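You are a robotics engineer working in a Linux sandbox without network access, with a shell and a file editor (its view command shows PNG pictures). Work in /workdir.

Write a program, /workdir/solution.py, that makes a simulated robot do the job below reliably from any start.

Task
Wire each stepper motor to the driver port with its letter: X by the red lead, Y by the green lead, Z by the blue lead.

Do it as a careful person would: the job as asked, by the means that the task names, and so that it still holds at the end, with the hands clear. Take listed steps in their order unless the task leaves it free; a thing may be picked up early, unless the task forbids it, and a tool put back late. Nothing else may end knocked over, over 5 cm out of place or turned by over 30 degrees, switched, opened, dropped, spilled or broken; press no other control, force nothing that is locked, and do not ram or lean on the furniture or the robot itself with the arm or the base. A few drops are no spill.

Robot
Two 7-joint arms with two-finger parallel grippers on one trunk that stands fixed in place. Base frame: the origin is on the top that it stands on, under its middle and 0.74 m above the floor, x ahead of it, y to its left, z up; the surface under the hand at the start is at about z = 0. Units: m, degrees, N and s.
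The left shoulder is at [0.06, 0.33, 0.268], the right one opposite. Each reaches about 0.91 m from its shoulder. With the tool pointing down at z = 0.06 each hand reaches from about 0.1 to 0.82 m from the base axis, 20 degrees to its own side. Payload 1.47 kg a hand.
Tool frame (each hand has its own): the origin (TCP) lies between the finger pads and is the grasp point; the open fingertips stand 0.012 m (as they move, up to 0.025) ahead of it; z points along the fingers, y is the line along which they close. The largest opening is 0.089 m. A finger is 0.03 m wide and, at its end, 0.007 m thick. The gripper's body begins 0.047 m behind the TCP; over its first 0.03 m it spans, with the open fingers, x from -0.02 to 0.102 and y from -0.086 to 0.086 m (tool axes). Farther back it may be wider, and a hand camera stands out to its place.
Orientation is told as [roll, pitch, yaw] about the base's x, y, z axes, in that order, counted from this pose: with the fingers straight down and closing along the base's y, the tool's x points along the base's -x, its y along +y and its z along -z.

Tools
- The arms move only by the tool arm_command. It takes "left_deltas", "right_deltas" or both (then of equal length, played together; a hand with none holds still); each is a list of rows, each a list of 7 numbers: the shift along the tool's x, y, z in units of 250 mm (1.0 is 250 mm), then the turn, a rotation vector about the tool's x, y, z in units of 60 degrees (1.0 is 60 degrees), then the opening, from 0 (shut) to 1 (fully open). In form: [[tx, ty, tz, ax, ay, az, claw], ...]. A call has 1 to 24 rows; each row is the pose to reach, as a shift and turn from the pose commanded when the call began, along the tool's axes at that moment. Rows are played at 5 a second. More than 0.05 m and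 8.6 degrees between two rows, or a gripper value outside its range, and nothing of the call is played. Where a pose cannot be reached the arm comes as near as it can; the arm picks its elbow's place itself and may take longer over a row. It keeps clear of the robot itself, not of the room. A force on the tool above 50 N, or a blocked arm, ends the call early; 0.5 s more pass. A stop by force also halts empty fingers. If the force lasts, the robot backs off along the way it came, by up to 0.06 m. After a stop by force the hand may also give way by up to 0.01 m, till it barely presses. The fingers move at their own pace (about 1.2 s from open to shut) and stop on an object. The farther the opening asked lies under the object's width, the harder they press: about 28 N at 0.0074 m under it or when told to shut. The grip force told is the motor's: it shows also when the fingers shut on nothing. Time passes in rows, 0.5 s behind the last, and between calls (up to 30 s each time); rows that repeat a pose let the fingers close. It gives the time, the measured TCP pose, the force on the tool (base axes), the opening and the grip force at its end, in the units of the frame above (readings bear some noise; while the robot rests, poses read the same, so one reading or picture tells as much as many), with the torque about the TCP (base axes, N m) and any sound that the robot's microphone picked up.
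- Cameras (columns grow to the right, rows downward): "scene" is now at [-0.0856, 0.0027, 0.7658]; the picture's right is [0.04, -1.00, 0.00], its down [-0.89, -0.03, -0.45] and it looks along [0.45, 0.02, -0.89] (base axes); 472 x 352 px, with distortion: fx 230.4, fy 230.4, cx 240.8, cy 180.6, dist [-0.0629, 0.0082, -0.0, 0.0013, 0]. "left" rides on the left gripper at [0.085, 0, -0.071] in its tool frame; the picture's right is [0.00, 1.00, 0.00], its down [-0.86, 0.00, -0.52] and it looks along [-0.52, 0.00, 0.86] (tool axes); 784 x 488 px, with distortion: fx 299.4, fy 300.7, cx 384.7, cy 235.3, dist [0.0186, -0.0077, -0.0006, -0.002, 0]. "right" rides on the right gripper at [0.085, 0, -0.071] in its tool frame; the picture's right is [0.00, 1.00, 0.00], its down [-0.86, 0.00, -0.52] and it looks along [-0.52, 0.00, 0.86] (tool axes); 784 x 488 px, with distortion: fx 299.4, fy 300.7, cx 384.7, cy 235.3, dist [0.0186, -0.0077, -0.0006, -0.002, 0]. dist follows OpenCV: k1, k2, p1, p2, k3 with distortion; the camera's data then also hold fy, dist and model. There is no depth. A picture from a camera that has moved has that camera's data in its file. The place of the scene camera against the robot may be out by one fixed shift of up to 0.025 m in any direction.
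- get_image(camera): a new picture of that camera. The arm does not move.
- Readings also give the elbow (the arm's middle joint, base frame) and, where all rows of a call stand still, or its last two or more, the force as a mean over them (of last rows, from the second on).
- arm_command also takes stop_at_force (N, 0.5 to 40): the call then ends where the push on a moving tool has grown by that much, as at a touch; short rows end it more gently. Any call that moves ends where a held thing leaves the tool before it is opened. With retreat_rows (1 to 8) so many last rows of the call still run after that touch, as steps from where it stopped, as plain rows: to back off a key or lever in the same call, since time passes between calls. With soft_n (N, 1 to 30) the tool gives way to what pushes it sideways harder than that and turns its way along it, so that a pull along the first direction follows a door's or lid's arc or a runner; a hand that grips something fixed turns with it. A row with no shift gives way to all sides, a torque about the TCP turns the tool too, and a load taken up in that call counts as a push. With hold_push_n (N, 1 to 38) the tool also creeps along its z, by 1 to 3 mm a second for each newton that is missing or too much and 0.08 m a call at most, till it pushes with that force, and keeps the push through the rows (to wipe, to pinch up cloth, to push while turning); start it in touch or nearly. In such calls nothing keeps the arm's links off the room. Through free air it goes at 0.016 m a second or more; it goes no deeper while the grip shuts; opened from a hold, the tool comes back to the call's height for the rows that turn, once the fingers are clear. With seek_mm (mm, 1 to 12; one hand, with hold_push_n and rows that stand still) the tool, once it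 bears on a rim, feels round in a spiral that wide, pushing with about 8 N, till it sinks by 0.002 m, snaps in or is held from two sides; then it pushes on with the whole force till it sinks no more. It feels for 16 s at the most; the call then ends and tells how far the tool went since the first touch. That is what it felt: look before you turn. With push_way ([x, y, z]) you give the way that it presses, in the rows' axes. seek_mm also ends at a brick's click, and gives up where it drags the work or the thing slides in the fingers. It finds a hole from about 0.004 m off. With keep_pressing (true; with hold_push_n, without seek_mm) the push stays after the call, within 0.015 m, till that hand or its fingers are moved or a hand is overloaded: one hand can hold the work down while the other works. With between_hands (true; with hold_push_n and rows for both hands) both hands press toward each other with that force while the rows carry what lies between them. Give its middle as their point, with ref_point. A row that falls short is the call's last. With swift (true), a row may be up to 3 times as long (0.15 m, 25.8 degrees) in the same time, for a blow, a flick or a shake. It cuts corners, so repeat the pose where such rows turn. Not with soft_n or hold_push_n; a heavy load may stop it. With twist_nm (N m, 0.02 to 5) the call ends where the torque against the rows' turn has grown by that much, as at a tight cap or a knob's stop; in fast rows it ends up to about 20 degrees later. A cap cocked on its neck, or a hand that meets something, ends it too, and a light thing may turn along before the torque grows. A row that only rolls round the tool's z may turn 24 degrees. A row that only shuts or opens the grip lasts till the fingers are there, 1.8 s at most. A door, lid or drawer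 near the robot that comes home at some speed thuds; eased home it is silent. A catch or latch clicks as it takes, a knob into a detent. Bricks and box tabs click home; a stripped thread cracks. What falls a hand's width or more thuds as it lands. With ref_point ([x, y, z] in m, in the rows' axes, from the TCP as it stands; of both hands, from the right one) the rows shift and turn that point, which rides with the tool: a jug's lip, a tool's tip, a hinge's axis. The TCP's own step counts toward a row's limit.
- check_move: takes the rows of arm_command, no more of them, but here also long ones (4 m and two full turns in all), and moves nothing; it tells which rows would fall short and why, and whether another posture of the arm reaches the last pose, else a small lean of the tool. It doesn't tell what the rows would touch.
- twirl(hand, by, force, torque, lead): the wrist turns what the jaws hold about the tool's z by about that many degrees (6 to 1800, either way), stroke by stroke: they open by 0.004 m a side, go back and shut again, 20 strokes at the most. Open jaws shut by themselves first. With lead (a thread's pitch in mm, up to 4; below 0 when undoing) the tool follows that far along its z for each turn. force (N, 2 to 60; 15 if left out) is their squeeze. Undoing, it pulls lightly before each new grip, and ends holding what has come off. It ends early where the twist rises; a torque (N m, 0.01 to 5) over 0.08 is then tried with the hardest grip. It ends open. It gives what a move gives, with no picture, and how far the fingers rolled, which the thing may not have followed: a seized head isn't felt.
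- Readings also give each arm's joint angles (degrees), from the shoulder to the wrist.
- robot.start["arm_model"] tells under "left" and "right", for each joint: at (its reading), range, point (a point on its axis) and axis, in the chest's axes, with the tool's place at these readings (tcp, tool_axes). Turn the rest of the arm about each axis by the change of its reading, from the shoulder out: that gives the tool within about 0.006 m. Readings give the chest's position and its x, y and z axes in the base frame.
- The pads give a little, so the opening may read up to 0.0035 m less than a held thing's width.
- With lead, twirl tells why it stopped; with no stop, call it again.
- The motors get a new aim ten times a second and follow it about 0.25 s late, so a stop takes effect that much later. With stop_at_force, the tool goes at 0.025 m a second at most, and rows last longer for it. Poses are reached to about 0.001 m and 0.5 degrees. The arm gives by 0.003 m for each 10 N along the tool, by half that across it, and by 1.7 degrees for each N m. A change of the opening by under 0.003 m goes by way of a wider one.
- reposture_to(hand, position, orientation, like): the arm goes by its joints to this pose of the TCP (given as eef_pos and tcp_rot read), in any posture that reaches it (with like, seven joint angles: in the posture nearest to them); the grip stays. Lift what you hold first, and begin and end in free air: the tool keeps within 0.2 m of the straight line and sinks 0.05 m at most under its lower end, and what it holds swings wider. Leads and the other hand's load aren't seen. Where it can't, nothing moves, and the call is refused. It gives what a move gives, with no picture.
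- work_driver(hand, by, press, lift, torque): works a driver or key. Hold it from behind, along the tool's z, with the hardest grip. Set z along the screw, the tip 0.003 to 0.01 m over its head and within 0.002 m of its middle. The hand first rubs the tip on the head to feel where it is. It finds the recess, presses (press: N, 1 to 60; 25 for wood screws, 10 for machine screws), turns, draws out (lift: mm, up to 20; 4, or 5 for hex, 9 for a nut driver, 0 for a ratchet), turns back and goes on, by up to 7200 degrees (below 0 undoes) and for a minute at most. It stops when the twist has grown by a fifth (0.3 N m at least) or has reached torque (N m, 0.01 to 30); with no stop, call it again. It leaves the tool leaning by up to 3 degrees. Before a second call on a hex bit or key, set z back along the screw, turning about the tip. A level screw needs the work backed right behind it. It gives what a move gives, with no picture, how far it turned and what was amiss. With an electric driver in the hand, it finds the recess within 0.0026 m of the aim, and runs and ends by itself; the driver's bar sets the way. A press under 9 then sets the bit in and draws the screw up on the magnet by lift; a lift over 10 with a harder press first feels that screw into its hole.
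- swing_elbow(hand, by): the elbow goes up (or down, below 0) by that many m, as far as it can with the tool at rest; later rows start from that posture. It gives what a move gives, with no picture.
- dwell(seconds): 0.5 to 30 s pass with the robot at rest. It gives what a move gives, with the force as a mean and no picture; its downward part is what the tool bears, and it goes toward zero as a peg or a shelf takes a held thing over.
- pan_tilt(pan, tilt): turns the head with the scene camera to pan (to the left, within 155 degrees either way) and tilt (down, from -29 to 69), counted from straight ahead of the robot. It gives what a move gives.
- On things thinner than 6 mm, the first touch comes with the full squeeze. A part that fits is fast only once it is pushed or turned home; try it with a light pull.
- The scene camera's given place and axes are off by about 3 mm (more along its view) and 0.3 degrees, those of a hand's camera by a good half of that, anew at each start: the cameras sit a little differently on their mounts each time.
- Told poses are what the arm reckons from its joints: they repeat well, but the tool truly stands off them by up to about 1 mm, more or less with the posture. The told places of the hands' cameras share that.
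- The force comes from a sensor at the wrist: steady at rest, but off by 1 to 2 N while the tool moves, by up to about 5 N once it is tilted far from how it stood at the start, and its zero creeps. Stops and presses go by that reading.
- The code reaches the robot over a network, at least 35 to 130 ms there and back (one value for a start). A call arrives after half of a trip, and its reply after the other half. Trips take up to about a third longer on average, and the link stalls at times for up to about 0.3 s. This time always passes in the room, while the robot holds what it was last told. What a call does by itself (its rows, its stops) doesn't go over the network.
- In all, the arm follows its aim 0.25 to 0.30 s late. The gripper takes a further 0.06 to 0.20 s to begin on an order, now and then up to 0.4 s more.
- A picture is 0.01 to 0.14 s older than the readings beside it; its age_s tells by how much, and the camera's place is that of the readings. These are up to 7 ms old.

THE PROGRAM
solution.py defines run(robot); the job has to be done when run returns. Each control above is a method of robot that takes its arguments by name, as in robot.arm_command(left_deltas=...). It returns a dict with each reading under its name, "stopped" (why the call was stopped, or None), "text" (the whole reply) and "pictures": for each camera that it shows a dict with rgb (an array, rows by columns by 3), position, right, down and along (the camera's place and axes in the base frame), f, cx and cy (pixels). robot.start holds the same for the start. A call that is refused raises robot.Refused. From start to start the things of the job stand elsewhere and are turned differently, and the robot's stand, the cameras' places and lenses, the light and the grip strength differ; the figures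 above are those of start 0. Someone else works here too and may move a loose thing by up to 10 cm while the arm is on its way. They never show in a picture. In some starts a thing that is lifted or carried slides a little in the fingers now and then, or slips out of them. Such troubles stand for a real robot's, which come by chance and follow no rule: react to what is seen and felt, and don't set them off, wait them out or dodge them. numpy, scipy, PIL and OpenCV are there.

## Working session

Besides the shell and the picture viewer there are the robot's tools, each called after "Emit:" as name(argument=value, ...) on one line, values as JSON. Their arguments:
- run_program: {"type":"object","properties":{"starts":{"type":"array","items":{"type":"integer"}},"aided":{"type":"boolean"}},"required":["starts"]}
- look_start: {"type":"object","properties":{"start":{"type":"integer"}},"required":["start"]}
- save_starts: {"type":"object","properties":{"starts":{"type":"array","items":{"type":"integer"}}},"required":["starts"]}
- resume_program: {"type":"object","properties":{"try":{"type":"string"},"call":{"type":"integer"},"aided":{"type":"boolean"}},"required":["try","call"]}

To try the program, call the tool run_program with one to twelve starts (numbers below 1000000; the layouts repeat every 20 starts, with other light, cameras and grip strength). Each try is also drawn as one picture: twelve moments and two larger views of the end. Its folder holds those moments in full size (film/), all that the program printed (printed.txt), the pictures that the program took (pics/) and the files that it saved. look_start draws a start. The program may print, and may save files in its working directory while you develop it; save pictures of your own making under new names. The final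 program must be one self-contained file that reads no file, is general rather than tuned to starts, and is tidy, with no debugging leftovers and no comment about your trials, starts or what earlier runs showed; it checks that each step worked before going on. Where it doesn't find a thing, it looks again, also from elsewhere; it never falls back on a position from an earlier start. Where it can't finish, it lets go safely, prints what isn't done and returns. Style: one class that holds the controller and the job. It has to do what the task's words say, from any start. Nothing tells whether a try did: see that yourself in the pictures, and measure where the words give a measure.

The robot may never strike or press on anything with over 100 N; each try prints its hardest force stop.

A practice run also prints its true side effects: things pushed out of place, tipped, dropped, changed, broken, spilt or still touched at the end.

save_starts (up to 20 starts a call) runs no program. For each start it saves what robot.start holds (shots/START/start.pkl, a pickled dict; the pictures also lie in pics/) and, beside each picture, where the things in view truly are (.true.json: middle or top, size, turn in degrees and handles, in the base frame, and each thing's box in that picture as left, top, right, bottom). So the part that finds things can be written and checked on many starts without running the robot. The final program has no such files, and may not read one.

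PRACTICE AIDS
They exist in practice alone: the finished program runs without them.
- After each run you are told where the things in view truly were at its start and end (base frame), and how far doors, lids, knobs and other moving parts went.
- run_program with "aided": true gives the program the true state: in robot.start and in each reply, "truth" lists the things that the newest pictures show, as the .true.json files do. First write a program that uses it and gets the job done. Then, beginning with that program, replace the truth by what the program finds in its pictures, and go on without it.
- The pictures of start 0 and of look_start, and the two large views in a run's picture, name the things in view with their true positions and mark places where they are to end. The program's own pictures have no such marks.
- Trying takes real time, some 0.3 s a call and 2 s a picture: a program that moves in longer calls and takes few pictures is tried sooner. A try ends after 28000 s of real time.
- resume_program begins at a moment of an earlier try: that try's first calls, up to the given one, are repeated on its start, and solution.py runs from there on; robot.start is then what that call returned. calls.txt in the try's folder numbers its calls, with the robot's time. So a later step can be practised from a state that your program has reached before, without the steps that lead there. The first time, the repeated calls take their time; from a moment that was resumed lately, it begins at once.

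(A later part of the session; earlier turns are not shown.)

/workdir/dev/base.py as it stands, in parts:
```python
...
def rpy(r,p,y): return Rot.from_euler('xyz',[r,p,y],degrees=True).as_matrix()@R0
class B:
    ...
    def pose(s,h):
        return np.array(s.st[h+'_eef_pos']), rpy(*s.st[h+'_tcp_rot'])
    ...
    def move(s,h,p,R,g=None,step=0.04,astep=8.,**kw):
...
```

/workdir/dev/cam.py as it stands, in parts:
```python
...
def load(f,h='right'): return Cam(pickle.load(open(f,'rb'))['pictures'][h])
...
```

View /workdir/view/a.png

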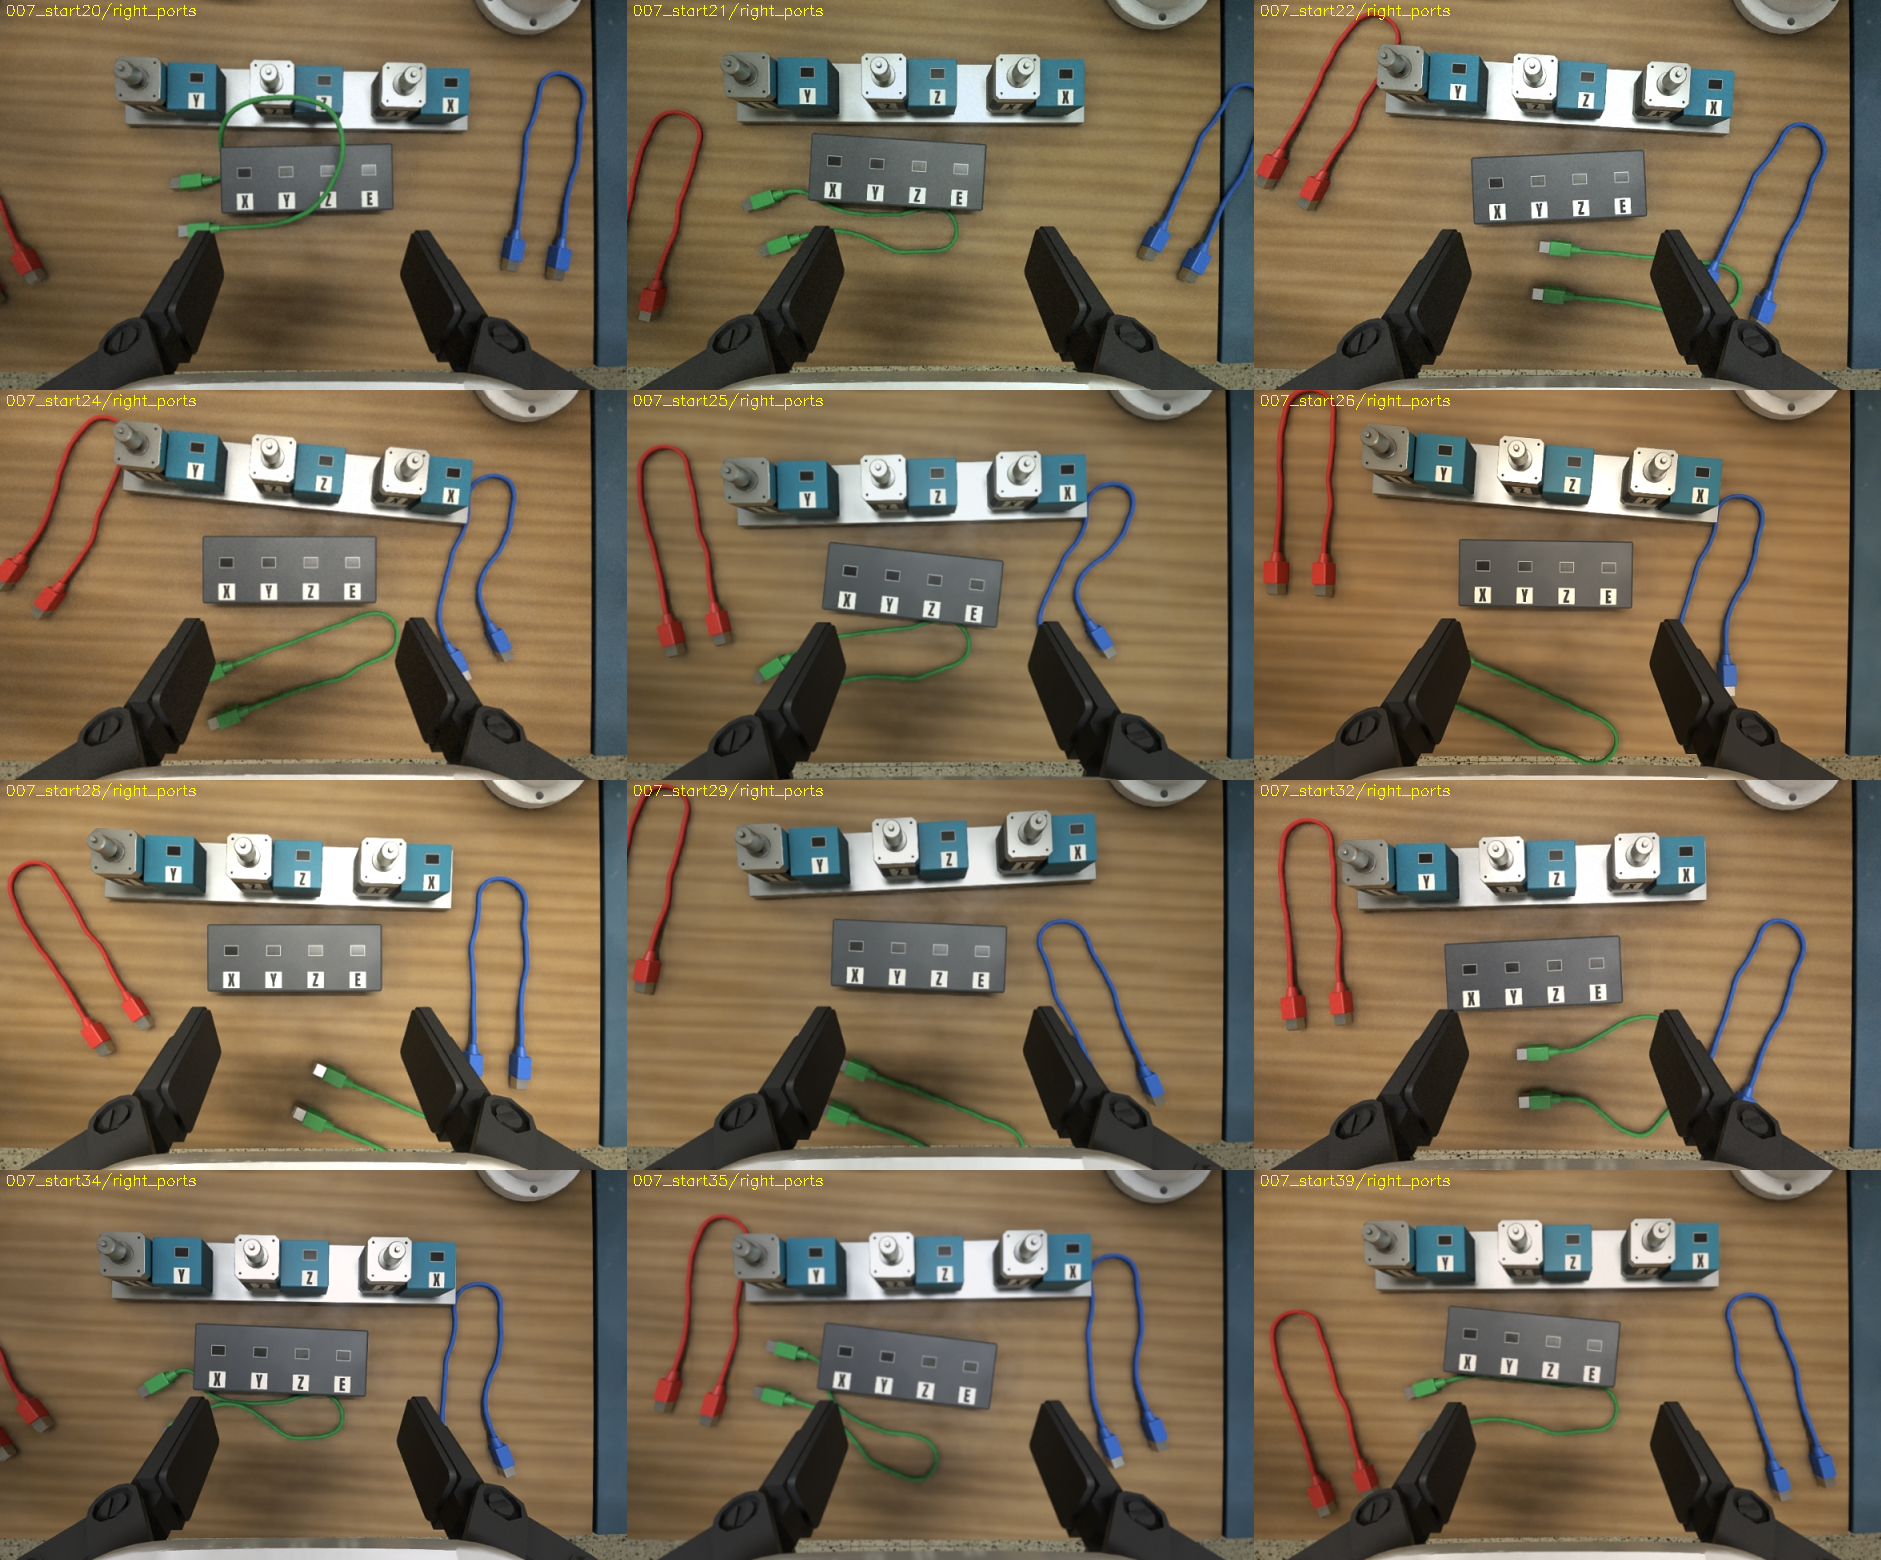

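```bash
cd /workdir; cat dev/base.py > solution.py; cat >> solution.py <<'E'
def run(robot):
    import sys
    log=open('log.txt','w'); sys.stdout=open('p.txt','w')
    b=B(robot); b.grip['right']=0.
    p0,R=b.pose('right'); R=rpy(0,80,-3)
    c=np.array([0.2146,0.2281,0.0])
    def go(p,**kw):
        b.move('right',p,R,0.,**kw)
    for dx,dy in [(0,0),(1,0),(1.5,0),(2,0),(3,0),(-1,0),(-1.5,0),(-2,0),(-3,0),(0,1),(0,1.5),(0,2),(0,3),(0,-1),(0,-1.5),(0,-2),(0,-3)]:
        t=c+[dx/1000,dy/1000,0.076]
        go(t); go(t); go(t); a=b.pose('right')[0]
        rows=[[*map(float,R.T@np.array([0,0,-0.001*k])/0.25),0,0,0,0] for k in range(1,11)]
        b.st=robot.arm_command(right_deltas=rows)
        s=b.st; print((dx,dy),np.round((a-c)*1000,1),'->',np.round((b.pose('right')[0]-c)*1000,1),s['right_ft_force'],s['right_tcp_rot'],s.get('heard'),file=log)
        rows=[[*map(float,R.T@np.array([0,0,0.002*k])/0.25),0,0,0,0] for k in range(1,7)]
        b.st=robot.arm_command(right_deltas=rows)
    t=c+[0.0025,0.002,0.076]; go(t); go(t); go(t-[0,0,0.002])
    b.st=robot.arm_command(right_deltas=[[0,0,0,0,0,0,0]]*3,hold_push_n=16,seek_mm=4,push_way=list(map(float,R.T@[0,0,-1])))
    print(b.st['text'],b.st.get('heard'),file=log)
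    r=robot.get_image(camera='right'); print([t for t in r['truth'] if t['name'] in('red plug','motor test rig')],file=log)
    log.close(); sys.stdout.close(); sys.stdout=sys.__stdout__
E
```

```text
(no output)
```

Emit:
resume_program(try="005_start3", call=19, aided=true)

```text
start 3: the program ran to its end; ended at 144 s after 90 calls; force stops 0; side effects: mt red a is still touched; picture: runs/008_start3/film.png
truly, at the start (base frame, m): red motor lead middle [0.256, -0.129, 0.003]; red plug middle [0.383, -0.1, 0.007], turned -108.0 degrees; red plug middle [0.367, -0.149, 0.007], turned -108.0 degrees; green motor lead middle [0.396, 0.091, 0.003]; green plug middle [0.456, -0.021, 0.007], turned -164.0 degrees; green plug middle [0.406, -0.036, 0.007], turned -164.0 degrees; blue motor lead middle [0.333, 0.349, 0.003]; blue plug middle [0.455, 0.313, 0.007], turned -118.0 degrees; blue plug middle [0.43, 0.267, 0.007], turned -118.0 degrees; stepper driver unit middle [0.297, 0.081, 0.017], turned 93.0 degrees; motor test rig middle [0.194, 0.076, 0.036], turned 87.0 degrees; dry box hood middle [0.235, -0.41, 0.1], turned 165.0 degrees
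truly, at the end (base frame, m): red motor lead middle [0.206, 0.092, 0.084]; red plug middle [0.195, 0.228, 0.046], turned -93.0 degrees; red plug middle [0.312, -0.033, 0.015], turned -169.0 degrees; green motor lead middle [0.396, 0.091, 0.003]; green plug middle [0.456, -0.021, 0.007], turned -164.0 degrees; green plug middle [0.406, -0.036, 0.007], turned -164.0 degrees; blue motor lead middle [0.333, 0.349, 0.003]; blue plug middle [0.455, 0.313, 0.007], turned -118.0 degrees; blue plug middle [0.43, 0.267, 0.007], turned -118.0 degrees; motor test rig middle [0.194, 0.076, 0.036], turned 87.0 degrees; stepper driver unit middle [0.297, 0.081, 0.017], turned 93.0 degrees; boxed gear set middle [0.365, 0.705, 0.018], turned 98.0 degrees
```

```bash
cd /workdir; grep -v "^left\|^chest\|^head" $(ls -d runs/* | tail -1)/log.txt
```

```text
(0, 0) [-0.8  0.1 76.6] -> [ 0.2 -0.2 67.6] [1.6, -0.6, 2.6] [-1.4, 79.9, -4.1] None
(1, 0) [ 0.8  0.5 76.7] -> [ 0.5 -0.3 67.9] [0.0, -3.3, 3.9] [0.1, 80.5, -2.6] None
(1.5, 0) [ 1.9 -0.1 76.1] -> [ 0.7 -0.5 67.3] [-1.5, -1.5, 3.3] [-1.7, 80.5, -4.8] None
(2, 0) [ 2.   1.  75.6] -> [ 2.9  1.6 73.1] [1.1, -1.3, 12.6] [3.3, 80.4, 0.6] None
(3, 0) [ 2.6  0.  76.5] -> [ 1.5 -0.6 68.1] [-0.2, -1.8, 3.5] [0.8, 80.3, -2.2] None
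(-1, 0) [-1.   0.  75.6] -> [-0.3 -0.2 71.5] [2.6, -3.0, 10.4] [2.4, 80.3, -0.7] None
(-1.5, 0) [-1.5 -0.1 75.3] -> [ 0.2 -0.8 67.5] [4.1, 0.2, 3.6] [0.3, 80.4, -2.7] None
(-2, 0) [-3.  -0.3 75.7] -> [-1.6  0.  71.6] [3.2, -3.7, 11.1] [1.2, 80.6, -1.6] None
(-3, 0) [-2.8  0.2 76.1] -> [-1.1 -0.2 67.9] [4.0, -0.7, 3.5] [-2.2, 80.0, -5.1] None
(0, 1) [-0.3  1.  76.9] -> [-0.1  0.  67.5] [-0.2, -3.5, 3.6] [-3.2, 80.3, -6.3] None
(0, 1.5) [-0.9  2.5 75.3] -> [ 0.   2.4 73. ] [1.0, -2.5, 12.5] [4.3, 80.9, 1.5] None
(0, 2) [-0.2  1.8 75.8] -> [ 0.3  1.9 72.6] [0.9, -5.0, 12.7] [3.3, 80.8, 0.1] None
(0, 3) [ 0.2  2.9 75.9] -> [ 0.8  3.8 73.1] [2.1, -3.1, 10.9] [1.7, 80.7, -1.5] None
(0, -1) [ 0.9 -1.2 75.8] -> [-0.2 -0.2 67.7] [0.5, 0.1, 3.0] [-1.4, 80.1, -4.6] None
(0, -1.5) [ 0.9 -2.2 76.2] -> [-0.2 -1.3 67.3] [0.3, 2.3, 3.4] [1.5, 80.2, -1.6] None
(0, -2) [ 0.3 -1.6 75.6] -> [ 0.1 -1.3 67.9] [0.6, 2.7, 3.2] [1.5, 80.2, -1.6] None
(0, -3) [ 0.  -2.4 76.7] -> [-0.1 -1.3 69.1] [0.6, 2.4, 3.9] [1.6, 80.2, -1.5] None
t: 144.0
right_eef_pos: [0.2171, 0.2271, 0.0589]
right_tcp_rot: [2.6, 83.5, -0.6]
right_ft_force: [0.7, 0.1, 1.3]
right_mean force: [0.3, -0.06, 7.71]
right_moment: [-0.06, -0.06, 0.12]
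right_finger_gap: 0.0148
right_grip_force: 27.9
right_joint angles: [45.0, 81.7, 16.2, 43.3, 48.6, 109.7, -129.0]
right_elbow: [0.2602, -0.1089, 0.2602]
right joints allow a turn about the tool's z of: [300.0, -50.0]
the right tool went since the first touch: [-0.0004, -0.0024, -0.0139]
heard: snap
stopped in row 3 (right hand): it sank and bears again, or is held from two sides; the commanded pose is now the measured one snap
[{'name': 'red plug', 'centre': [0.195, 0.228, 0.046], 'size': [0.015, 0.013, 0.037], 'yaw': -93.0, 'tilt': 3, 'foot_top_z': [0.027, 0.064]}, {'name': 'red plug', 'centre': [0.312, -0.033, 0.015], 'size': [0.015, 0.013, 0.037], 'yaw': -169.0, 'tilt': 53, 'foot_top_z': [-0.004, 0.033]}, {'name': 'motor test rig', 'centre': [0.194, 0.076, 0.036], 'size': [0.38, 0.064, 0.072], 'yaw': 87.0, 'tilt': 0, 'foot_top_z': [0.0, 0.072]}]
```

```bash
cd /workdir; cat > dev/vision.py <<'E'
import itertools
from types import SimpleNamespace

import cv2
import numpy as np
from scipy.ndimage import map_coordinates
from scipy.optimize import least_squares
from scipy.spatial.transform import Rotation

UP = np.array([0.0, 0.0, 1.0])
DOWNWARD = np.diag([-1.0, 1.0, -1.0])


def unit(v):
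    return v / np.linalg.norm(v, axis=-1, keepdims=True)


def turn(vector):
    return cv2.Rodrigues(np.asarray(vector, float))[0]


def tool_axes(yaw, pitch=0.0, roll=0.0):
    return Rotation.from_euler("xyz", [roll, pitch, yaw], degrees=True).as_matrix() @ DOWNWARD


def make_view(picture, shift=0.0):
    u, _, vt = np.linalg.svd(np.array([picture["right"], picture["down"], picture["along"]]).T)
    lens = np.array([[picture["f"], 0, picture["cx"]], [0, picture.get("fy", picture["f"]), picture["cy"]], [0, 0, 1]])
    rgb = np.asarray(picture["rgb"], np.float32)
    return SimpleNamespace(rgb=rgb, grey=rgb.mean(axis=2), at=np.array(picture["position"]) + shift, axes=u @ vt,
                           lens=lens, dist=np.array(picture.get("dist", [0.0] * 5), float))


def project(view, points):
    local = (np.asarray(points, float) - view.at) @ view.axes
    depth = np.maximum(local[..., 2], 1e-3)
    x, y = np.clip(local[..., 0] / depth, -1.8, 1.8), np.clip(local[..., 1] / depth, -1.3, 1.3)
    k1, k2, p1, p2, k3 = view.dist
    r2 = x * x + y * y
    gain = 1 + r2 * (k1 + r2 * (k2 + r2 * k3))
    u = x * gain + 2 * p1 * x * y + p2 * (r2 + 2 * x * x)
    v = y * gain + p1 * (r2 + 2 * y * y) + 2 * p2 * x * y
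    return np.stack([view.lens[0, 0] * u + view.lens[0, 2], view.lens[1, 1] * v + view.lens[1, 2]], axis=-1)


def sample(image, pixels, outside=0.0):
    return map_coordinates(image, [pixels[..., 1], pixels[..., 0]], order=1, cval=outside)
E
cat > dev/t1.py <<'E'
import sys,glob,pickle; sys.path.insert(0,'dev')
from vision import *
np.set_printoptions(precision=2,suppress=True,linewidth=150)
ims=[]
for f in sorted(glob.glob('runs/007_start2[014]/*_over.pkl')):
    h=f.split('/')[-1].split('_')[0]; r=pickle.load(open(f,'rb')); v=make_view(r['pictures'][h])
    ro,pi,ya=r[h+'_tcp_rot']; R=tool_axes(ya,pi,ro); p=np.array(r[h+'_eef_pos'])
    print(h,(v.at-p)@R*1000,v.axes[:,2]@R,v.lens[0,0],v.lens[:2,2],r[h+'_finger_gap'])
    k=4; im=cv2.resize(v.rgb.astype(np.uint8)[:,:,::-1],None,fx=k,fy=k,interpolation=cv2.INTER_CUBIC)
    im=(255*(im/255)**0.6).astype(np.uint8)
    for s in (-1,1):
        g=r[h+'_finger_gap']/2
        pts=np.array([[.015,s*(g+.007),-.02],[.015,s*(g+.007),.012],[.015,s*g,.012],[-.015,s*g,.012],[-.015,s*g,-.02]])
        px=project(v,p+pts@R.T); cv2.polylines(im,[np.int32((px+.5)*k-.5)],False,(0,0,255),1)
    ims.append(np.hstack([im[270*k:400*k,180*k:290*k],im[270*k:400*k,480*k:590*k]]))
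cv2.imwrite('view/a.png',np.vstack([np.hstack(ims[i:i+2]) for i in (0,2,4)]))
E
python3 dev/t1.py
```

```text
Traceback (most recent call last):
  File "/workdir/dev/t1.py", line 7, in <module>
    ro,pi,ya=r[h+'_tcp_rot']; R=tool_axes(ya,pi,ro); p=np.array(r[h+'_eef_pos'])
             ~^^^^^^^^^^^^^^
KeyError: 'left_tcp_rot'
```

View /workdir/view/a.png

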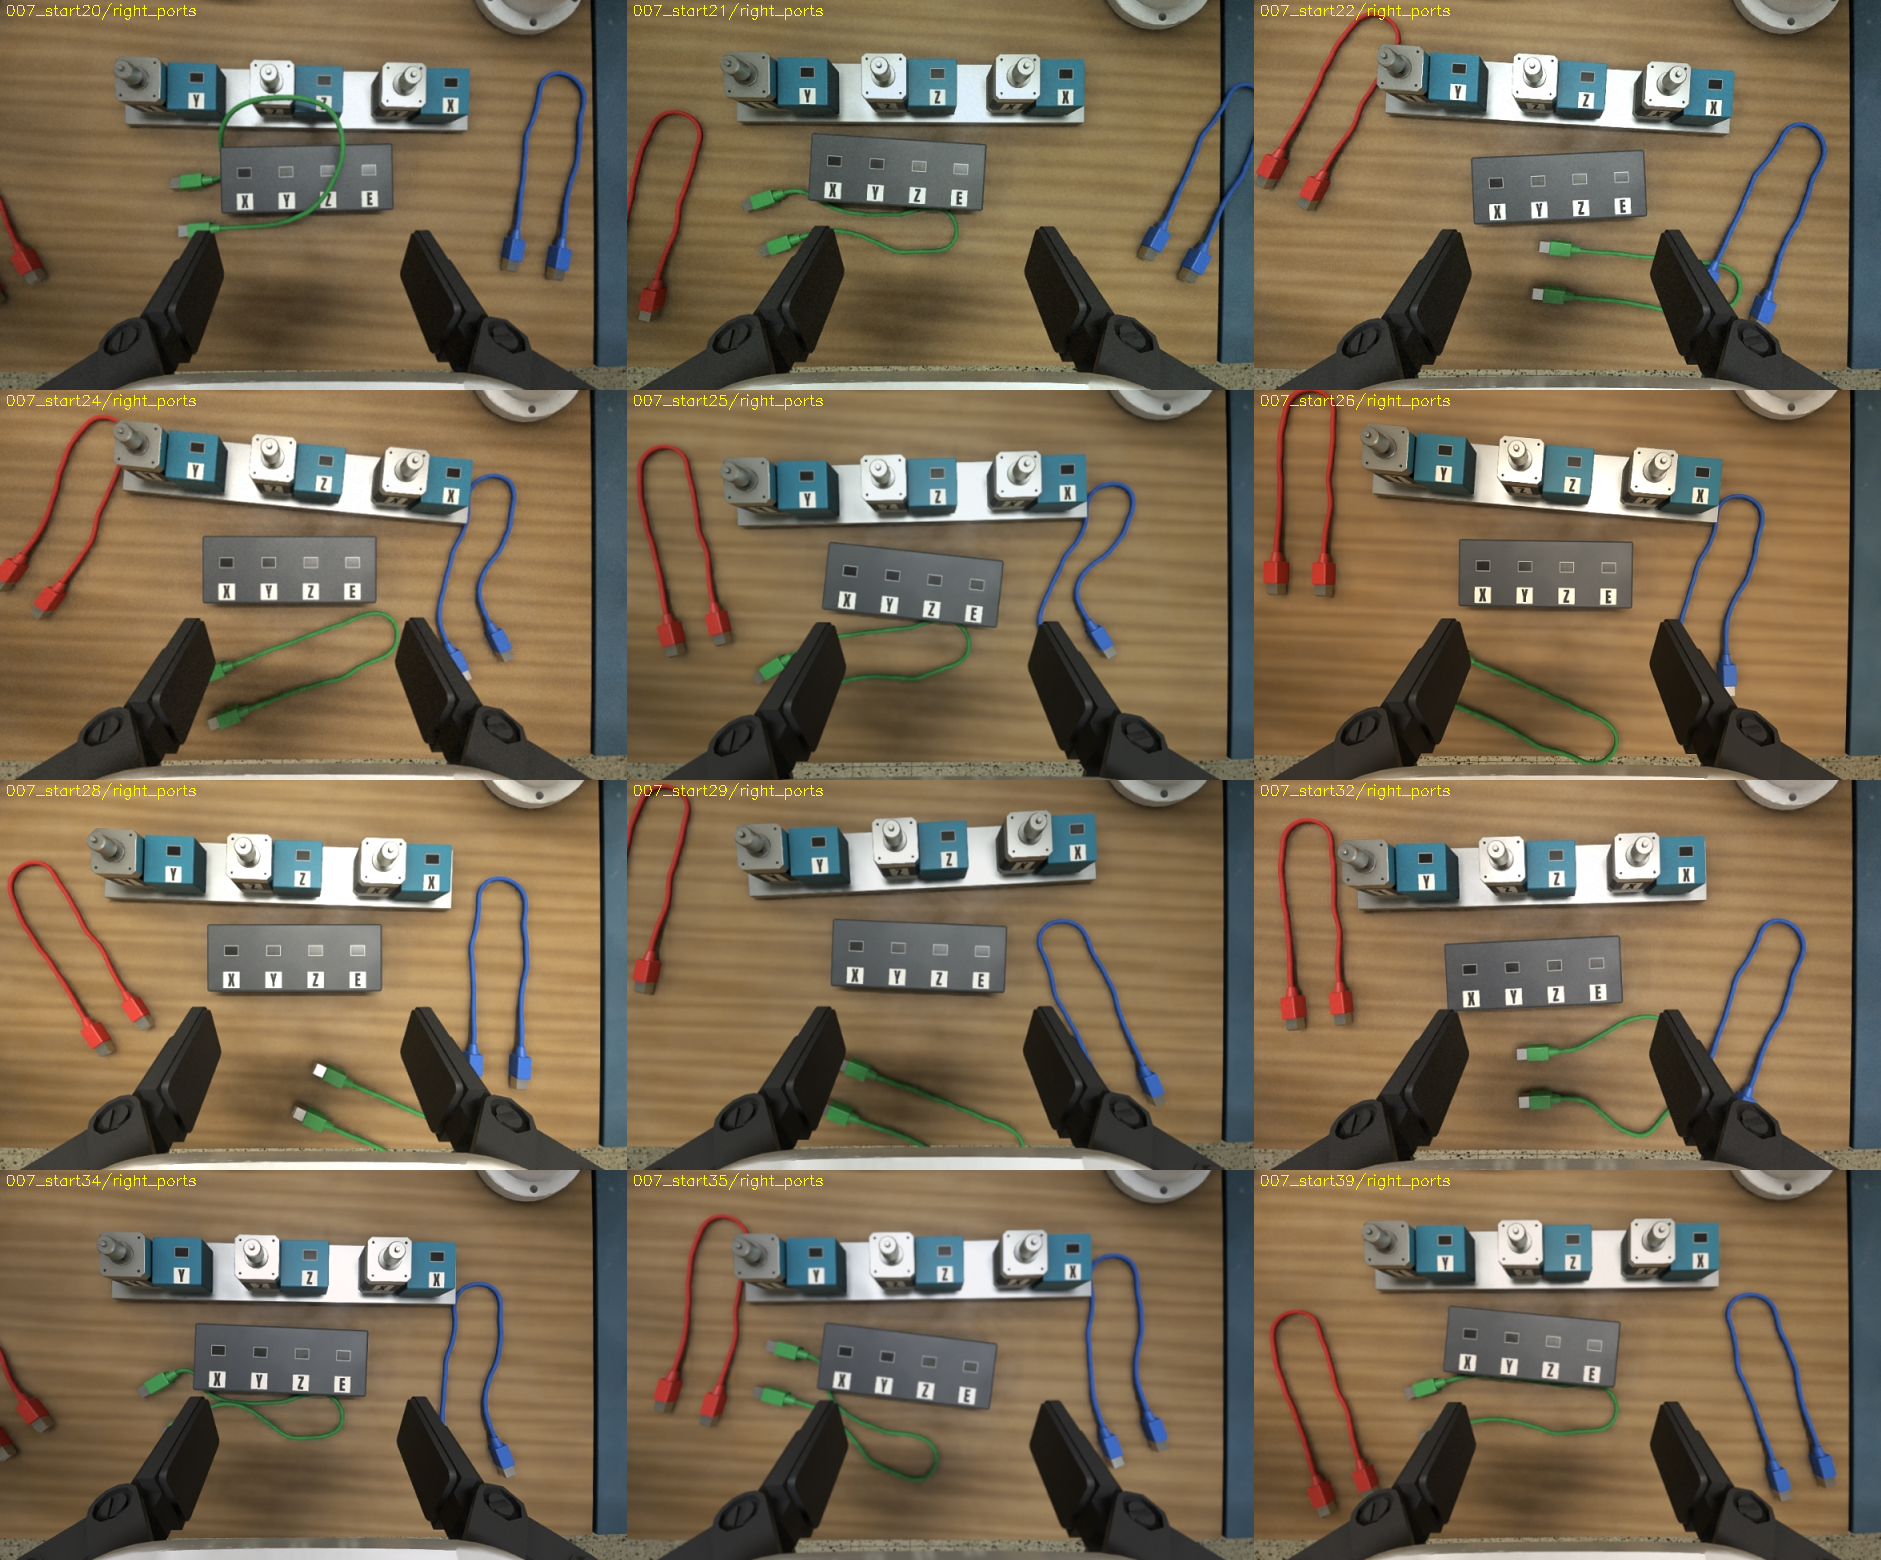

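```bash
cd /workdir && ls && ls dev runs && cat dev/base.py && cat dev/vision.py && cat dev/cam.py && cat dev/kin.py
```

```text
dev
pics
runs
shots
solution.py
start0
view
dev:
base.py
cam.py
kin.py
mont.py
pk.py
sheet.py
t1.py
vision.py

runs:
002_start1
003_start3
004_start3
005_start3
006_start3
007_start20
007_start21
007_start22
007_start24
007_start25
007_start26
007_start28
007_start29
007_start32
007_start34
007_start35
007_start39
008_start3
import numpy as np, cv2, pickle, time
from scipy.spatial.transform import Rotation as Rot
R0=np.diag([-1.,1.,-1.])
def rpy(r,p,y): return Rot.from_euler('xyz',[r,p,y],degrees=True).as_matrix()@R0
class B:
    def __init__(s,robot):
        s.r=robot; s.st=robot.start; s.grip={'left':1.,'right':1.}
        s.n=0
    def pose(s,h):
        return np.array(s.st[h+'_eef_pos']), rpy(*s.st[h+'_tcp_rot'])
    def rows(s,h,p,R,g=None,step=0.04,astep=8.):
        p0,Ra=s.pose(h); d=Ra.T@(np.array(p)-p0); w=Rot.from_matrix(Ra.T@R).as_rotvec(degrees=True)
        n=int(max(1,np.ceil(np.linalg.norm(d)/step),np.ceil(np.linalg.norm(w)/astep)))
        g=s.grip[h] if g is None else g
        return [list(map(float,[*(d*k/n/0.25),*(w*k/n/60),g])) for k in range(1,n+1)]
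    def move(s,h,p,R,g=None,step=0.04,astep=8.,**kw):
        while True:
            rows=s.rows(h,p,R,g,step,astep)
            s.st=s.r.arm_command(**{h+'_deltas':rows[:24]},**kw)
            if g is not None: s.grip[h]=g
            if len(rows)<=24 or s.st['stopped']: break
        pp,RR=s.pose(h)
        print('move',h,np.round(p,4),'err',np.round(pp-p,4),round(Rot.from_matrix(RR.T@R).magnitude()*57.3,1),(s.st['stopped'] or '')[:60],'F',s.st[h+'_ft_force'],'gap',s.st[h+'_finger_gap'],s.st[h+'_joint angles'],'t',s.st['t'],list(s.st.get('pictures',{})))
        return s.st
    def pic(s,h,name):
        r=s.r.get_image(camera=h); p=r['pictures'][h]
        pickle.dump(r,open(f'{name}.pkl','wb'))
        return p
    def camat(s,h,target,dist,R,g=None):
        al=R@np.array([-0.517,0,0.856]); cam=np.array(target)-al*dist
        return s.move(h,cam-R@np.array([0.085,0,-0.071]),R,g)
import itertools
from types import SimpleNamespace

import cv2
import numpy as np
from scipy.ndimage import map_coordinates
from scipy.optimize import least_squares
from scipy.spatial.transform import Rotation

UP = np.array([0.0, 0.0, 1.0])
DOWNWARD = np.diag([-1.0, 1.0, -1.0])


def unit(v):
    return v / np.linalg.norm(v, axis=-1, keepdims=True)


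def turn(vector):
    return cv2.Rodrigues(np.asarray(vector, float))[0]


def tool_axes(yaw, pitch=0.0, roll=0.0):
    return Rotation.from_euler("xyz", [roll, pitch, yaw], degrees=True).as_matrix() @ DOWNWARD


def make_view(picture, shift=0.0):
    u, _, vt = np.linalg.svd(np.array([picture["right"], picture["down"], picture["along"]]).T)
    lens = np.array([[picture["f"], 0, picture["cx"]], [0, picture.get("fy", picture["f"]), picture["cy"]], [0, 0, 1]])
    rgb = np.asarray(picture["rgb"], np.float32)
    return SimpleNamespace(rgb=rgb, grey=rgb.mean(axis=2), at=np.array(picture["position"]) + shift, axes=u @ vt,
                           lens=lens, dist=np.array(picture.get("dist", [0.0] * 5), float))


def project(view, points):
    local = (np.asarray(points, float) - view.at) @ view.axes
    depth = np.maximum(local[..., 2], 1e-3)
    x, y = np.clip(local[..., 0] / depth, -1.8, 1.8), np.clip(local[..., 1] / depth, -1.3, 1.3)
    k1, k2, p1, p2, k3 = view.dist
    r2 = x * x + y * y
    gain = 1 + r2 * (k1 + r2 * (k2 + r2 * k3))
    u = x * gain + 2 * p1 * x * y + p2 * (r2 + 2 * x * x)
    v = y * gain + p1 * (r2 + 2 * y * y) + 2 * p2 * x * y
    return np.stack([view.lens[0, 0] * u + view.lens[0, 2], view.lens[1, 1] * v + view.lens[1, 2]], axis=-1)


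def sample(image, pixels, outside=0.0):
    return map_coordinates(image, [pixels[..., 1], pixels[..., 0]], order=1, cval=outside)
import numpy as np, cv2, pickle
class Cam:
    def __init__(s,p):
        s.p=np.array(p['position']); R=np.array([p['right'],p['down'],p['along']]).T
        u,_,vt=np.linalg.svd(R); s.R=u@vt
        s.K=np.array([[p['f'],0,p['cx']],[0,p['fy'],p['cy']],[0,0,1]]); s.d=np.array(p['dist'],float); s.rgb=p.get('rgb')
    def ray(s,uv):
        n=cv2.undistortPoints(np.array(uv,float).reshape(-1,1,2),s.K,s.d).reshape(-1,2)
        return np.c_[n,np.ones(len(n))]@s.R.T
    def hit(s,uv,z):
        r=s.ray(uv); return s.p+r*((z-s.p[2])/r[:,2])[:,None]
    def proj(s,P):
        q=(np.array(P,float).reshape(-1,3)-s.p)@s.R
        return cv2.projectPoints(q,np.zeros(3),np.zeros(3),s.K,s.d)[0].reshape(-1,2)
def load(f,h='right'): return Cam(pickle.load(open(f,'rb'))['pictures'][h])
def tri(obs):
    A=np.zeros((3,3));b=np.zeros(3)
    for c,uv in obs:
        r=c.ray(uv)[0]; r/=np.linalg.norm(r); M=np.eye(3)-np.outer(r,r); A+=M; b+=M@c.p
    return np.linalg.solve(A,b)
import numpy as np,pickle
from scipy.spatial.transform import Rotation as Rot
R0=np.diag([-1.,1.,-1.])
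def rpy(r,p,y): return Rot.from_euler('xyz',[r,p,y],degrees=True).as_matrix()@R0
class Arm:
    def __init__(s,m):
        s.at=np.array(m['at']); s.pt=np.array(m['point'])+[0,0,.268]; s.ax=np.array(m['axis']); s.ax/=np.linalg.norm(s.ax,axis=1)[:,None]
        s.tcp=np.array(m['tcp'])+[0,0,.268]; s.R=np.array(m['tool_axes']).T; s.rng=np.array(m['range'])
    def fk(s,q):
        R=np.eye(3); t=np.zeros(3); P=[];A=[]
        for i in range(7):
            P.append(R@s.pt[i]+t); A.append(R@s.ax[i])
            Q=Rot.from_rotvec(s.ax[i]*np.radians(q[i]-s.at[i])).as_matrix()
            t=t+R@(s.pt[i]-Q@s.pt[i]); R=R@Q
        return R@s.tcp+t,R@s.R,np.array(P),np.array(A)
    def ik(s,p,R,q,n=60):
        q=np.array(q,float)
        for _ in range(n):
            p1,R1,P,A=s.fk(q); e=np.r_[p-p1,0.3*Rot.from_matrix(R@R1.T).as_rotvec()]
            if np.linalg.norm(e)<1e-4: break
            J=np.vstack([np.cross(A,p1-P).T,0.3*A.T])
            dq=J.T@np.linalg.solve(J@J.T+1e-4*np.eye(6),e); dq*=min(1,0.3/np.abs(dq).max())
            q=np.clip(q+np.degrees(dq),s.rng[:,0],s.rng[:,1])
        return q,np.linalg.norm(e)
```

```bash
cd /workdir && cat solution.py && cat dev/t1.py && cat dev/pk.py && nproc && free -g
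```

```text
import numpy as np, cv2, pickle, time
from scipy.spatial.transform import Rotation as Rot
R0=np.diag([-1.,1.,-1.])
def rpy(r,p,y): return Rot.from_euler('xyz',[r,p,y],degrees=True).as_matrix()@R0
class B:
    def __init__(s,robot):
        s.r=robot; s.st=robot.start; s.grip={'left':1.,'right':1.}
        s.n=0
    def pose(s,h):
        return np.array(s.st[h+'_eef_pos']), rpy(*s.st[h+'_tcp_rot'])
    def rows(s,h,p,R,g=None,step=0.04,astep=8.):
        p0,Ra=s.pose(h); d=Ra.T@(np.array(p)-p0); w=Rot.from_matrix(Ra.T@R).as_rotvec(degrees=True)
        n=int(max(1,np.ceil(np.linalg.norm(d)/step),np.ceil(np.linalg.norm(w)/astep)))
        g=s.grip[h] if g is None else g
        return [list(map(float,[*(d*k/n/0.25),*(w*k/n/60),g])) for k in range(1,n+1)]
    def move(s,h,p,R,g=None,step=0.04,astep=8.,**kw):
        while True:
            rows=s.rows(h,p,R,g,step,astep)
            s.st=s.r.arm_command(**{h+'_deltas':rows[:24]},**kw)
            if g is not None: s.grip[h]=g
            if len(rows)<=24 or s.st['stopped']: break
        pp,RR=s.pose(h)
        print('move',h,np.round(p,4),'err',np.round(pp-p,4),round(Rot.from_matrix(RR.T@R).magnitude()*57.3,1),(s.st['stopped'] or '')[:60],'F',s.st[h+'_ft_force'],'gap',s.st[h+'_finger_gap'],s.st[h+'_joint angles'],'t',s.st['t'],list(s.st.get('pictures',{})))
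        return s.st
    def pic(s,h,name):
        r=s.r.get_image(camera=h); p=r['pictures'][h]
        pickle.dump(r,open(f'{name}.pkl','wb'))
        return p
    def camat(s,h,target,dist,R,g=None):
        al=R@np.array([-0.517,0,0.856]); cam=np.array(target)-al*dist
        return s.move(h,cam-R@np.array([0.085,0,-0.071]),R,g)
def run(robot):
    import sys
    log=open('log.txt','w'); sys.stdout=open('p.txt','w')
    b=B(robot); b.grip['right']=0.
    p0,R=b.pose('right'); R=rpy(0,80,-3)
    c=np.array([0.2146,0.2281,0.0])
    def go(p,**kw):
        b.move('right',p,R,0.,**kw)
    for dx,dy in [(0,0),(1,0),(1.5,0),(2,0),(3,0),(-1,0),(-1.5,0),(-2,0),(-3,0),(0,1),(0,1.5),(0,2),(0,3),(0,-1),(0,-1.5),(0,-2),(0,-3)]:
        t=c+[dx/1000,dy/1000,0.076]
        go(t); go(t); go(t); a=b.pose('right')[0]
        rows=[[*map(float,R.T@np.array([0,0,-0.001*k])/0.25),0,0,0,0] for k in range(1,11)]
        b.st=robot.arm_command(right_deltas=rows)
        s=b.st; print((dx,dy),np.round((a-c)*1000,1),'->',np.round((b.pose('right')[0]-c)*1000,1),s['right_ft_force'],s['right_tcp_rot'],s.get('heard'),file=log)
        rows=[[*map(float,R.T@np.array([0,0,0.002*k])/0.25),0,0,0,0] for k in range(1,7)]
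        b.st=robot.arm_command(right_deltas=rows)
    t=c+[0.0025,0.002,0.076]; go(t); go(t); go(t-[0,0,0.002])
    b.st=robot.arm_command(right_deltas=[[0,0,0,0,0,0,0]]*3,hold_push_n=16,seek_mm=4,push_way=list(map(float,R.T@[0,0,-1])))
    print(b.st['text'],b.st.get('heard'),file=log)
    r=robot.get_image(camera='right'); print([t for t in r['truth'] if t['name'] in('red plug','motor test rig')],file=log)
    log.close(); sys.stdout.close(); sys.stdout=sys.__stdout__
import sys,glob,pickle; sys.path.insert(0,'dev')
from vision import *
np.set_printoptions(precision=2,suppress=True,linewidth=150)
ims=[]
for f in sorted(glob.glob('runs/007_start2[014]/*_over.pkl')):
    h=f.split('/')[-1].split('_')[0]; r=pickle.load(open(f,'rb')); v=make_view(r['pictures'][h])
    ro,pi,ya=r[h+'_tcp_rot']; R=tool_axes(ya,pi,ro); p=np.array(r[h+'_eef_pos'])
    print(h,(v.at-p)@R*1000,v.axes[:,2]@R,v.lens[0,0],v.lens[:2,2],r[h+'_finger_gap'])
    k=4; im=cv2.resize(v.rgb.astype(np.uint8)[:,:,::-1],None,fx=k,fy=k,interpolation=cv2.INTER_CUBIC)
    im=(255*(im/255)**0.6).astype(np.uint8)
    for s in (-1,1):
        g=r[h+'_finger_gap']/2
        pts=np.array([[.015,s*(g+.007),-.02],[.015,s*(g+.007),.012],[.015,s*g,.012],[-.015,s*g,.012],[-.015,s*g,-.02]])
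        px=project(v,p+pts@R.T); cv2.polylines(im,[np.int32((px+.5)*k-.5)],False,(0,0,255),1)
    ims.append(np.hstack([im[270*k:400*k,180*k:290*k],im[270*k:400*k,480*k:590*k]]))
cv2.imwrite('view/a.png',np.vstack([np.hstack(ims[i:i+2]) for i in (0,2,4)]))
import sys,cv2,numpy as np,pickle
out=sys.argv[1]; cols=int(sys.argv[2]); k=float(sys.argv[3]); ims=[]
for f in sys.argv[4:]:
    r=pickle.load(open(f,'rb')); p=list(r['pictures'].values())[0]
    im=np.ascontiguousarray(cv2.resize(p['rgb'],None,fx=k,fy=k,interpolation=cv2.INTER_AREA)[:,:,::-1])
    cv2.putText(im,f[5:-4],(5,15),0,0.5,(0,255,255),1); ims.append(im)
while len(ims)%cols: ims.append(ims[0]*0)
cv2.imwrite(out,np.vstack([np.hstack(ims[i:i+cols]) for i in range(0,len(ims),cols)]))
2
               total        used        free      shared  buff/cache   available
Mem:               3           0           3           0           0           3
Swap:              0           0           0
```

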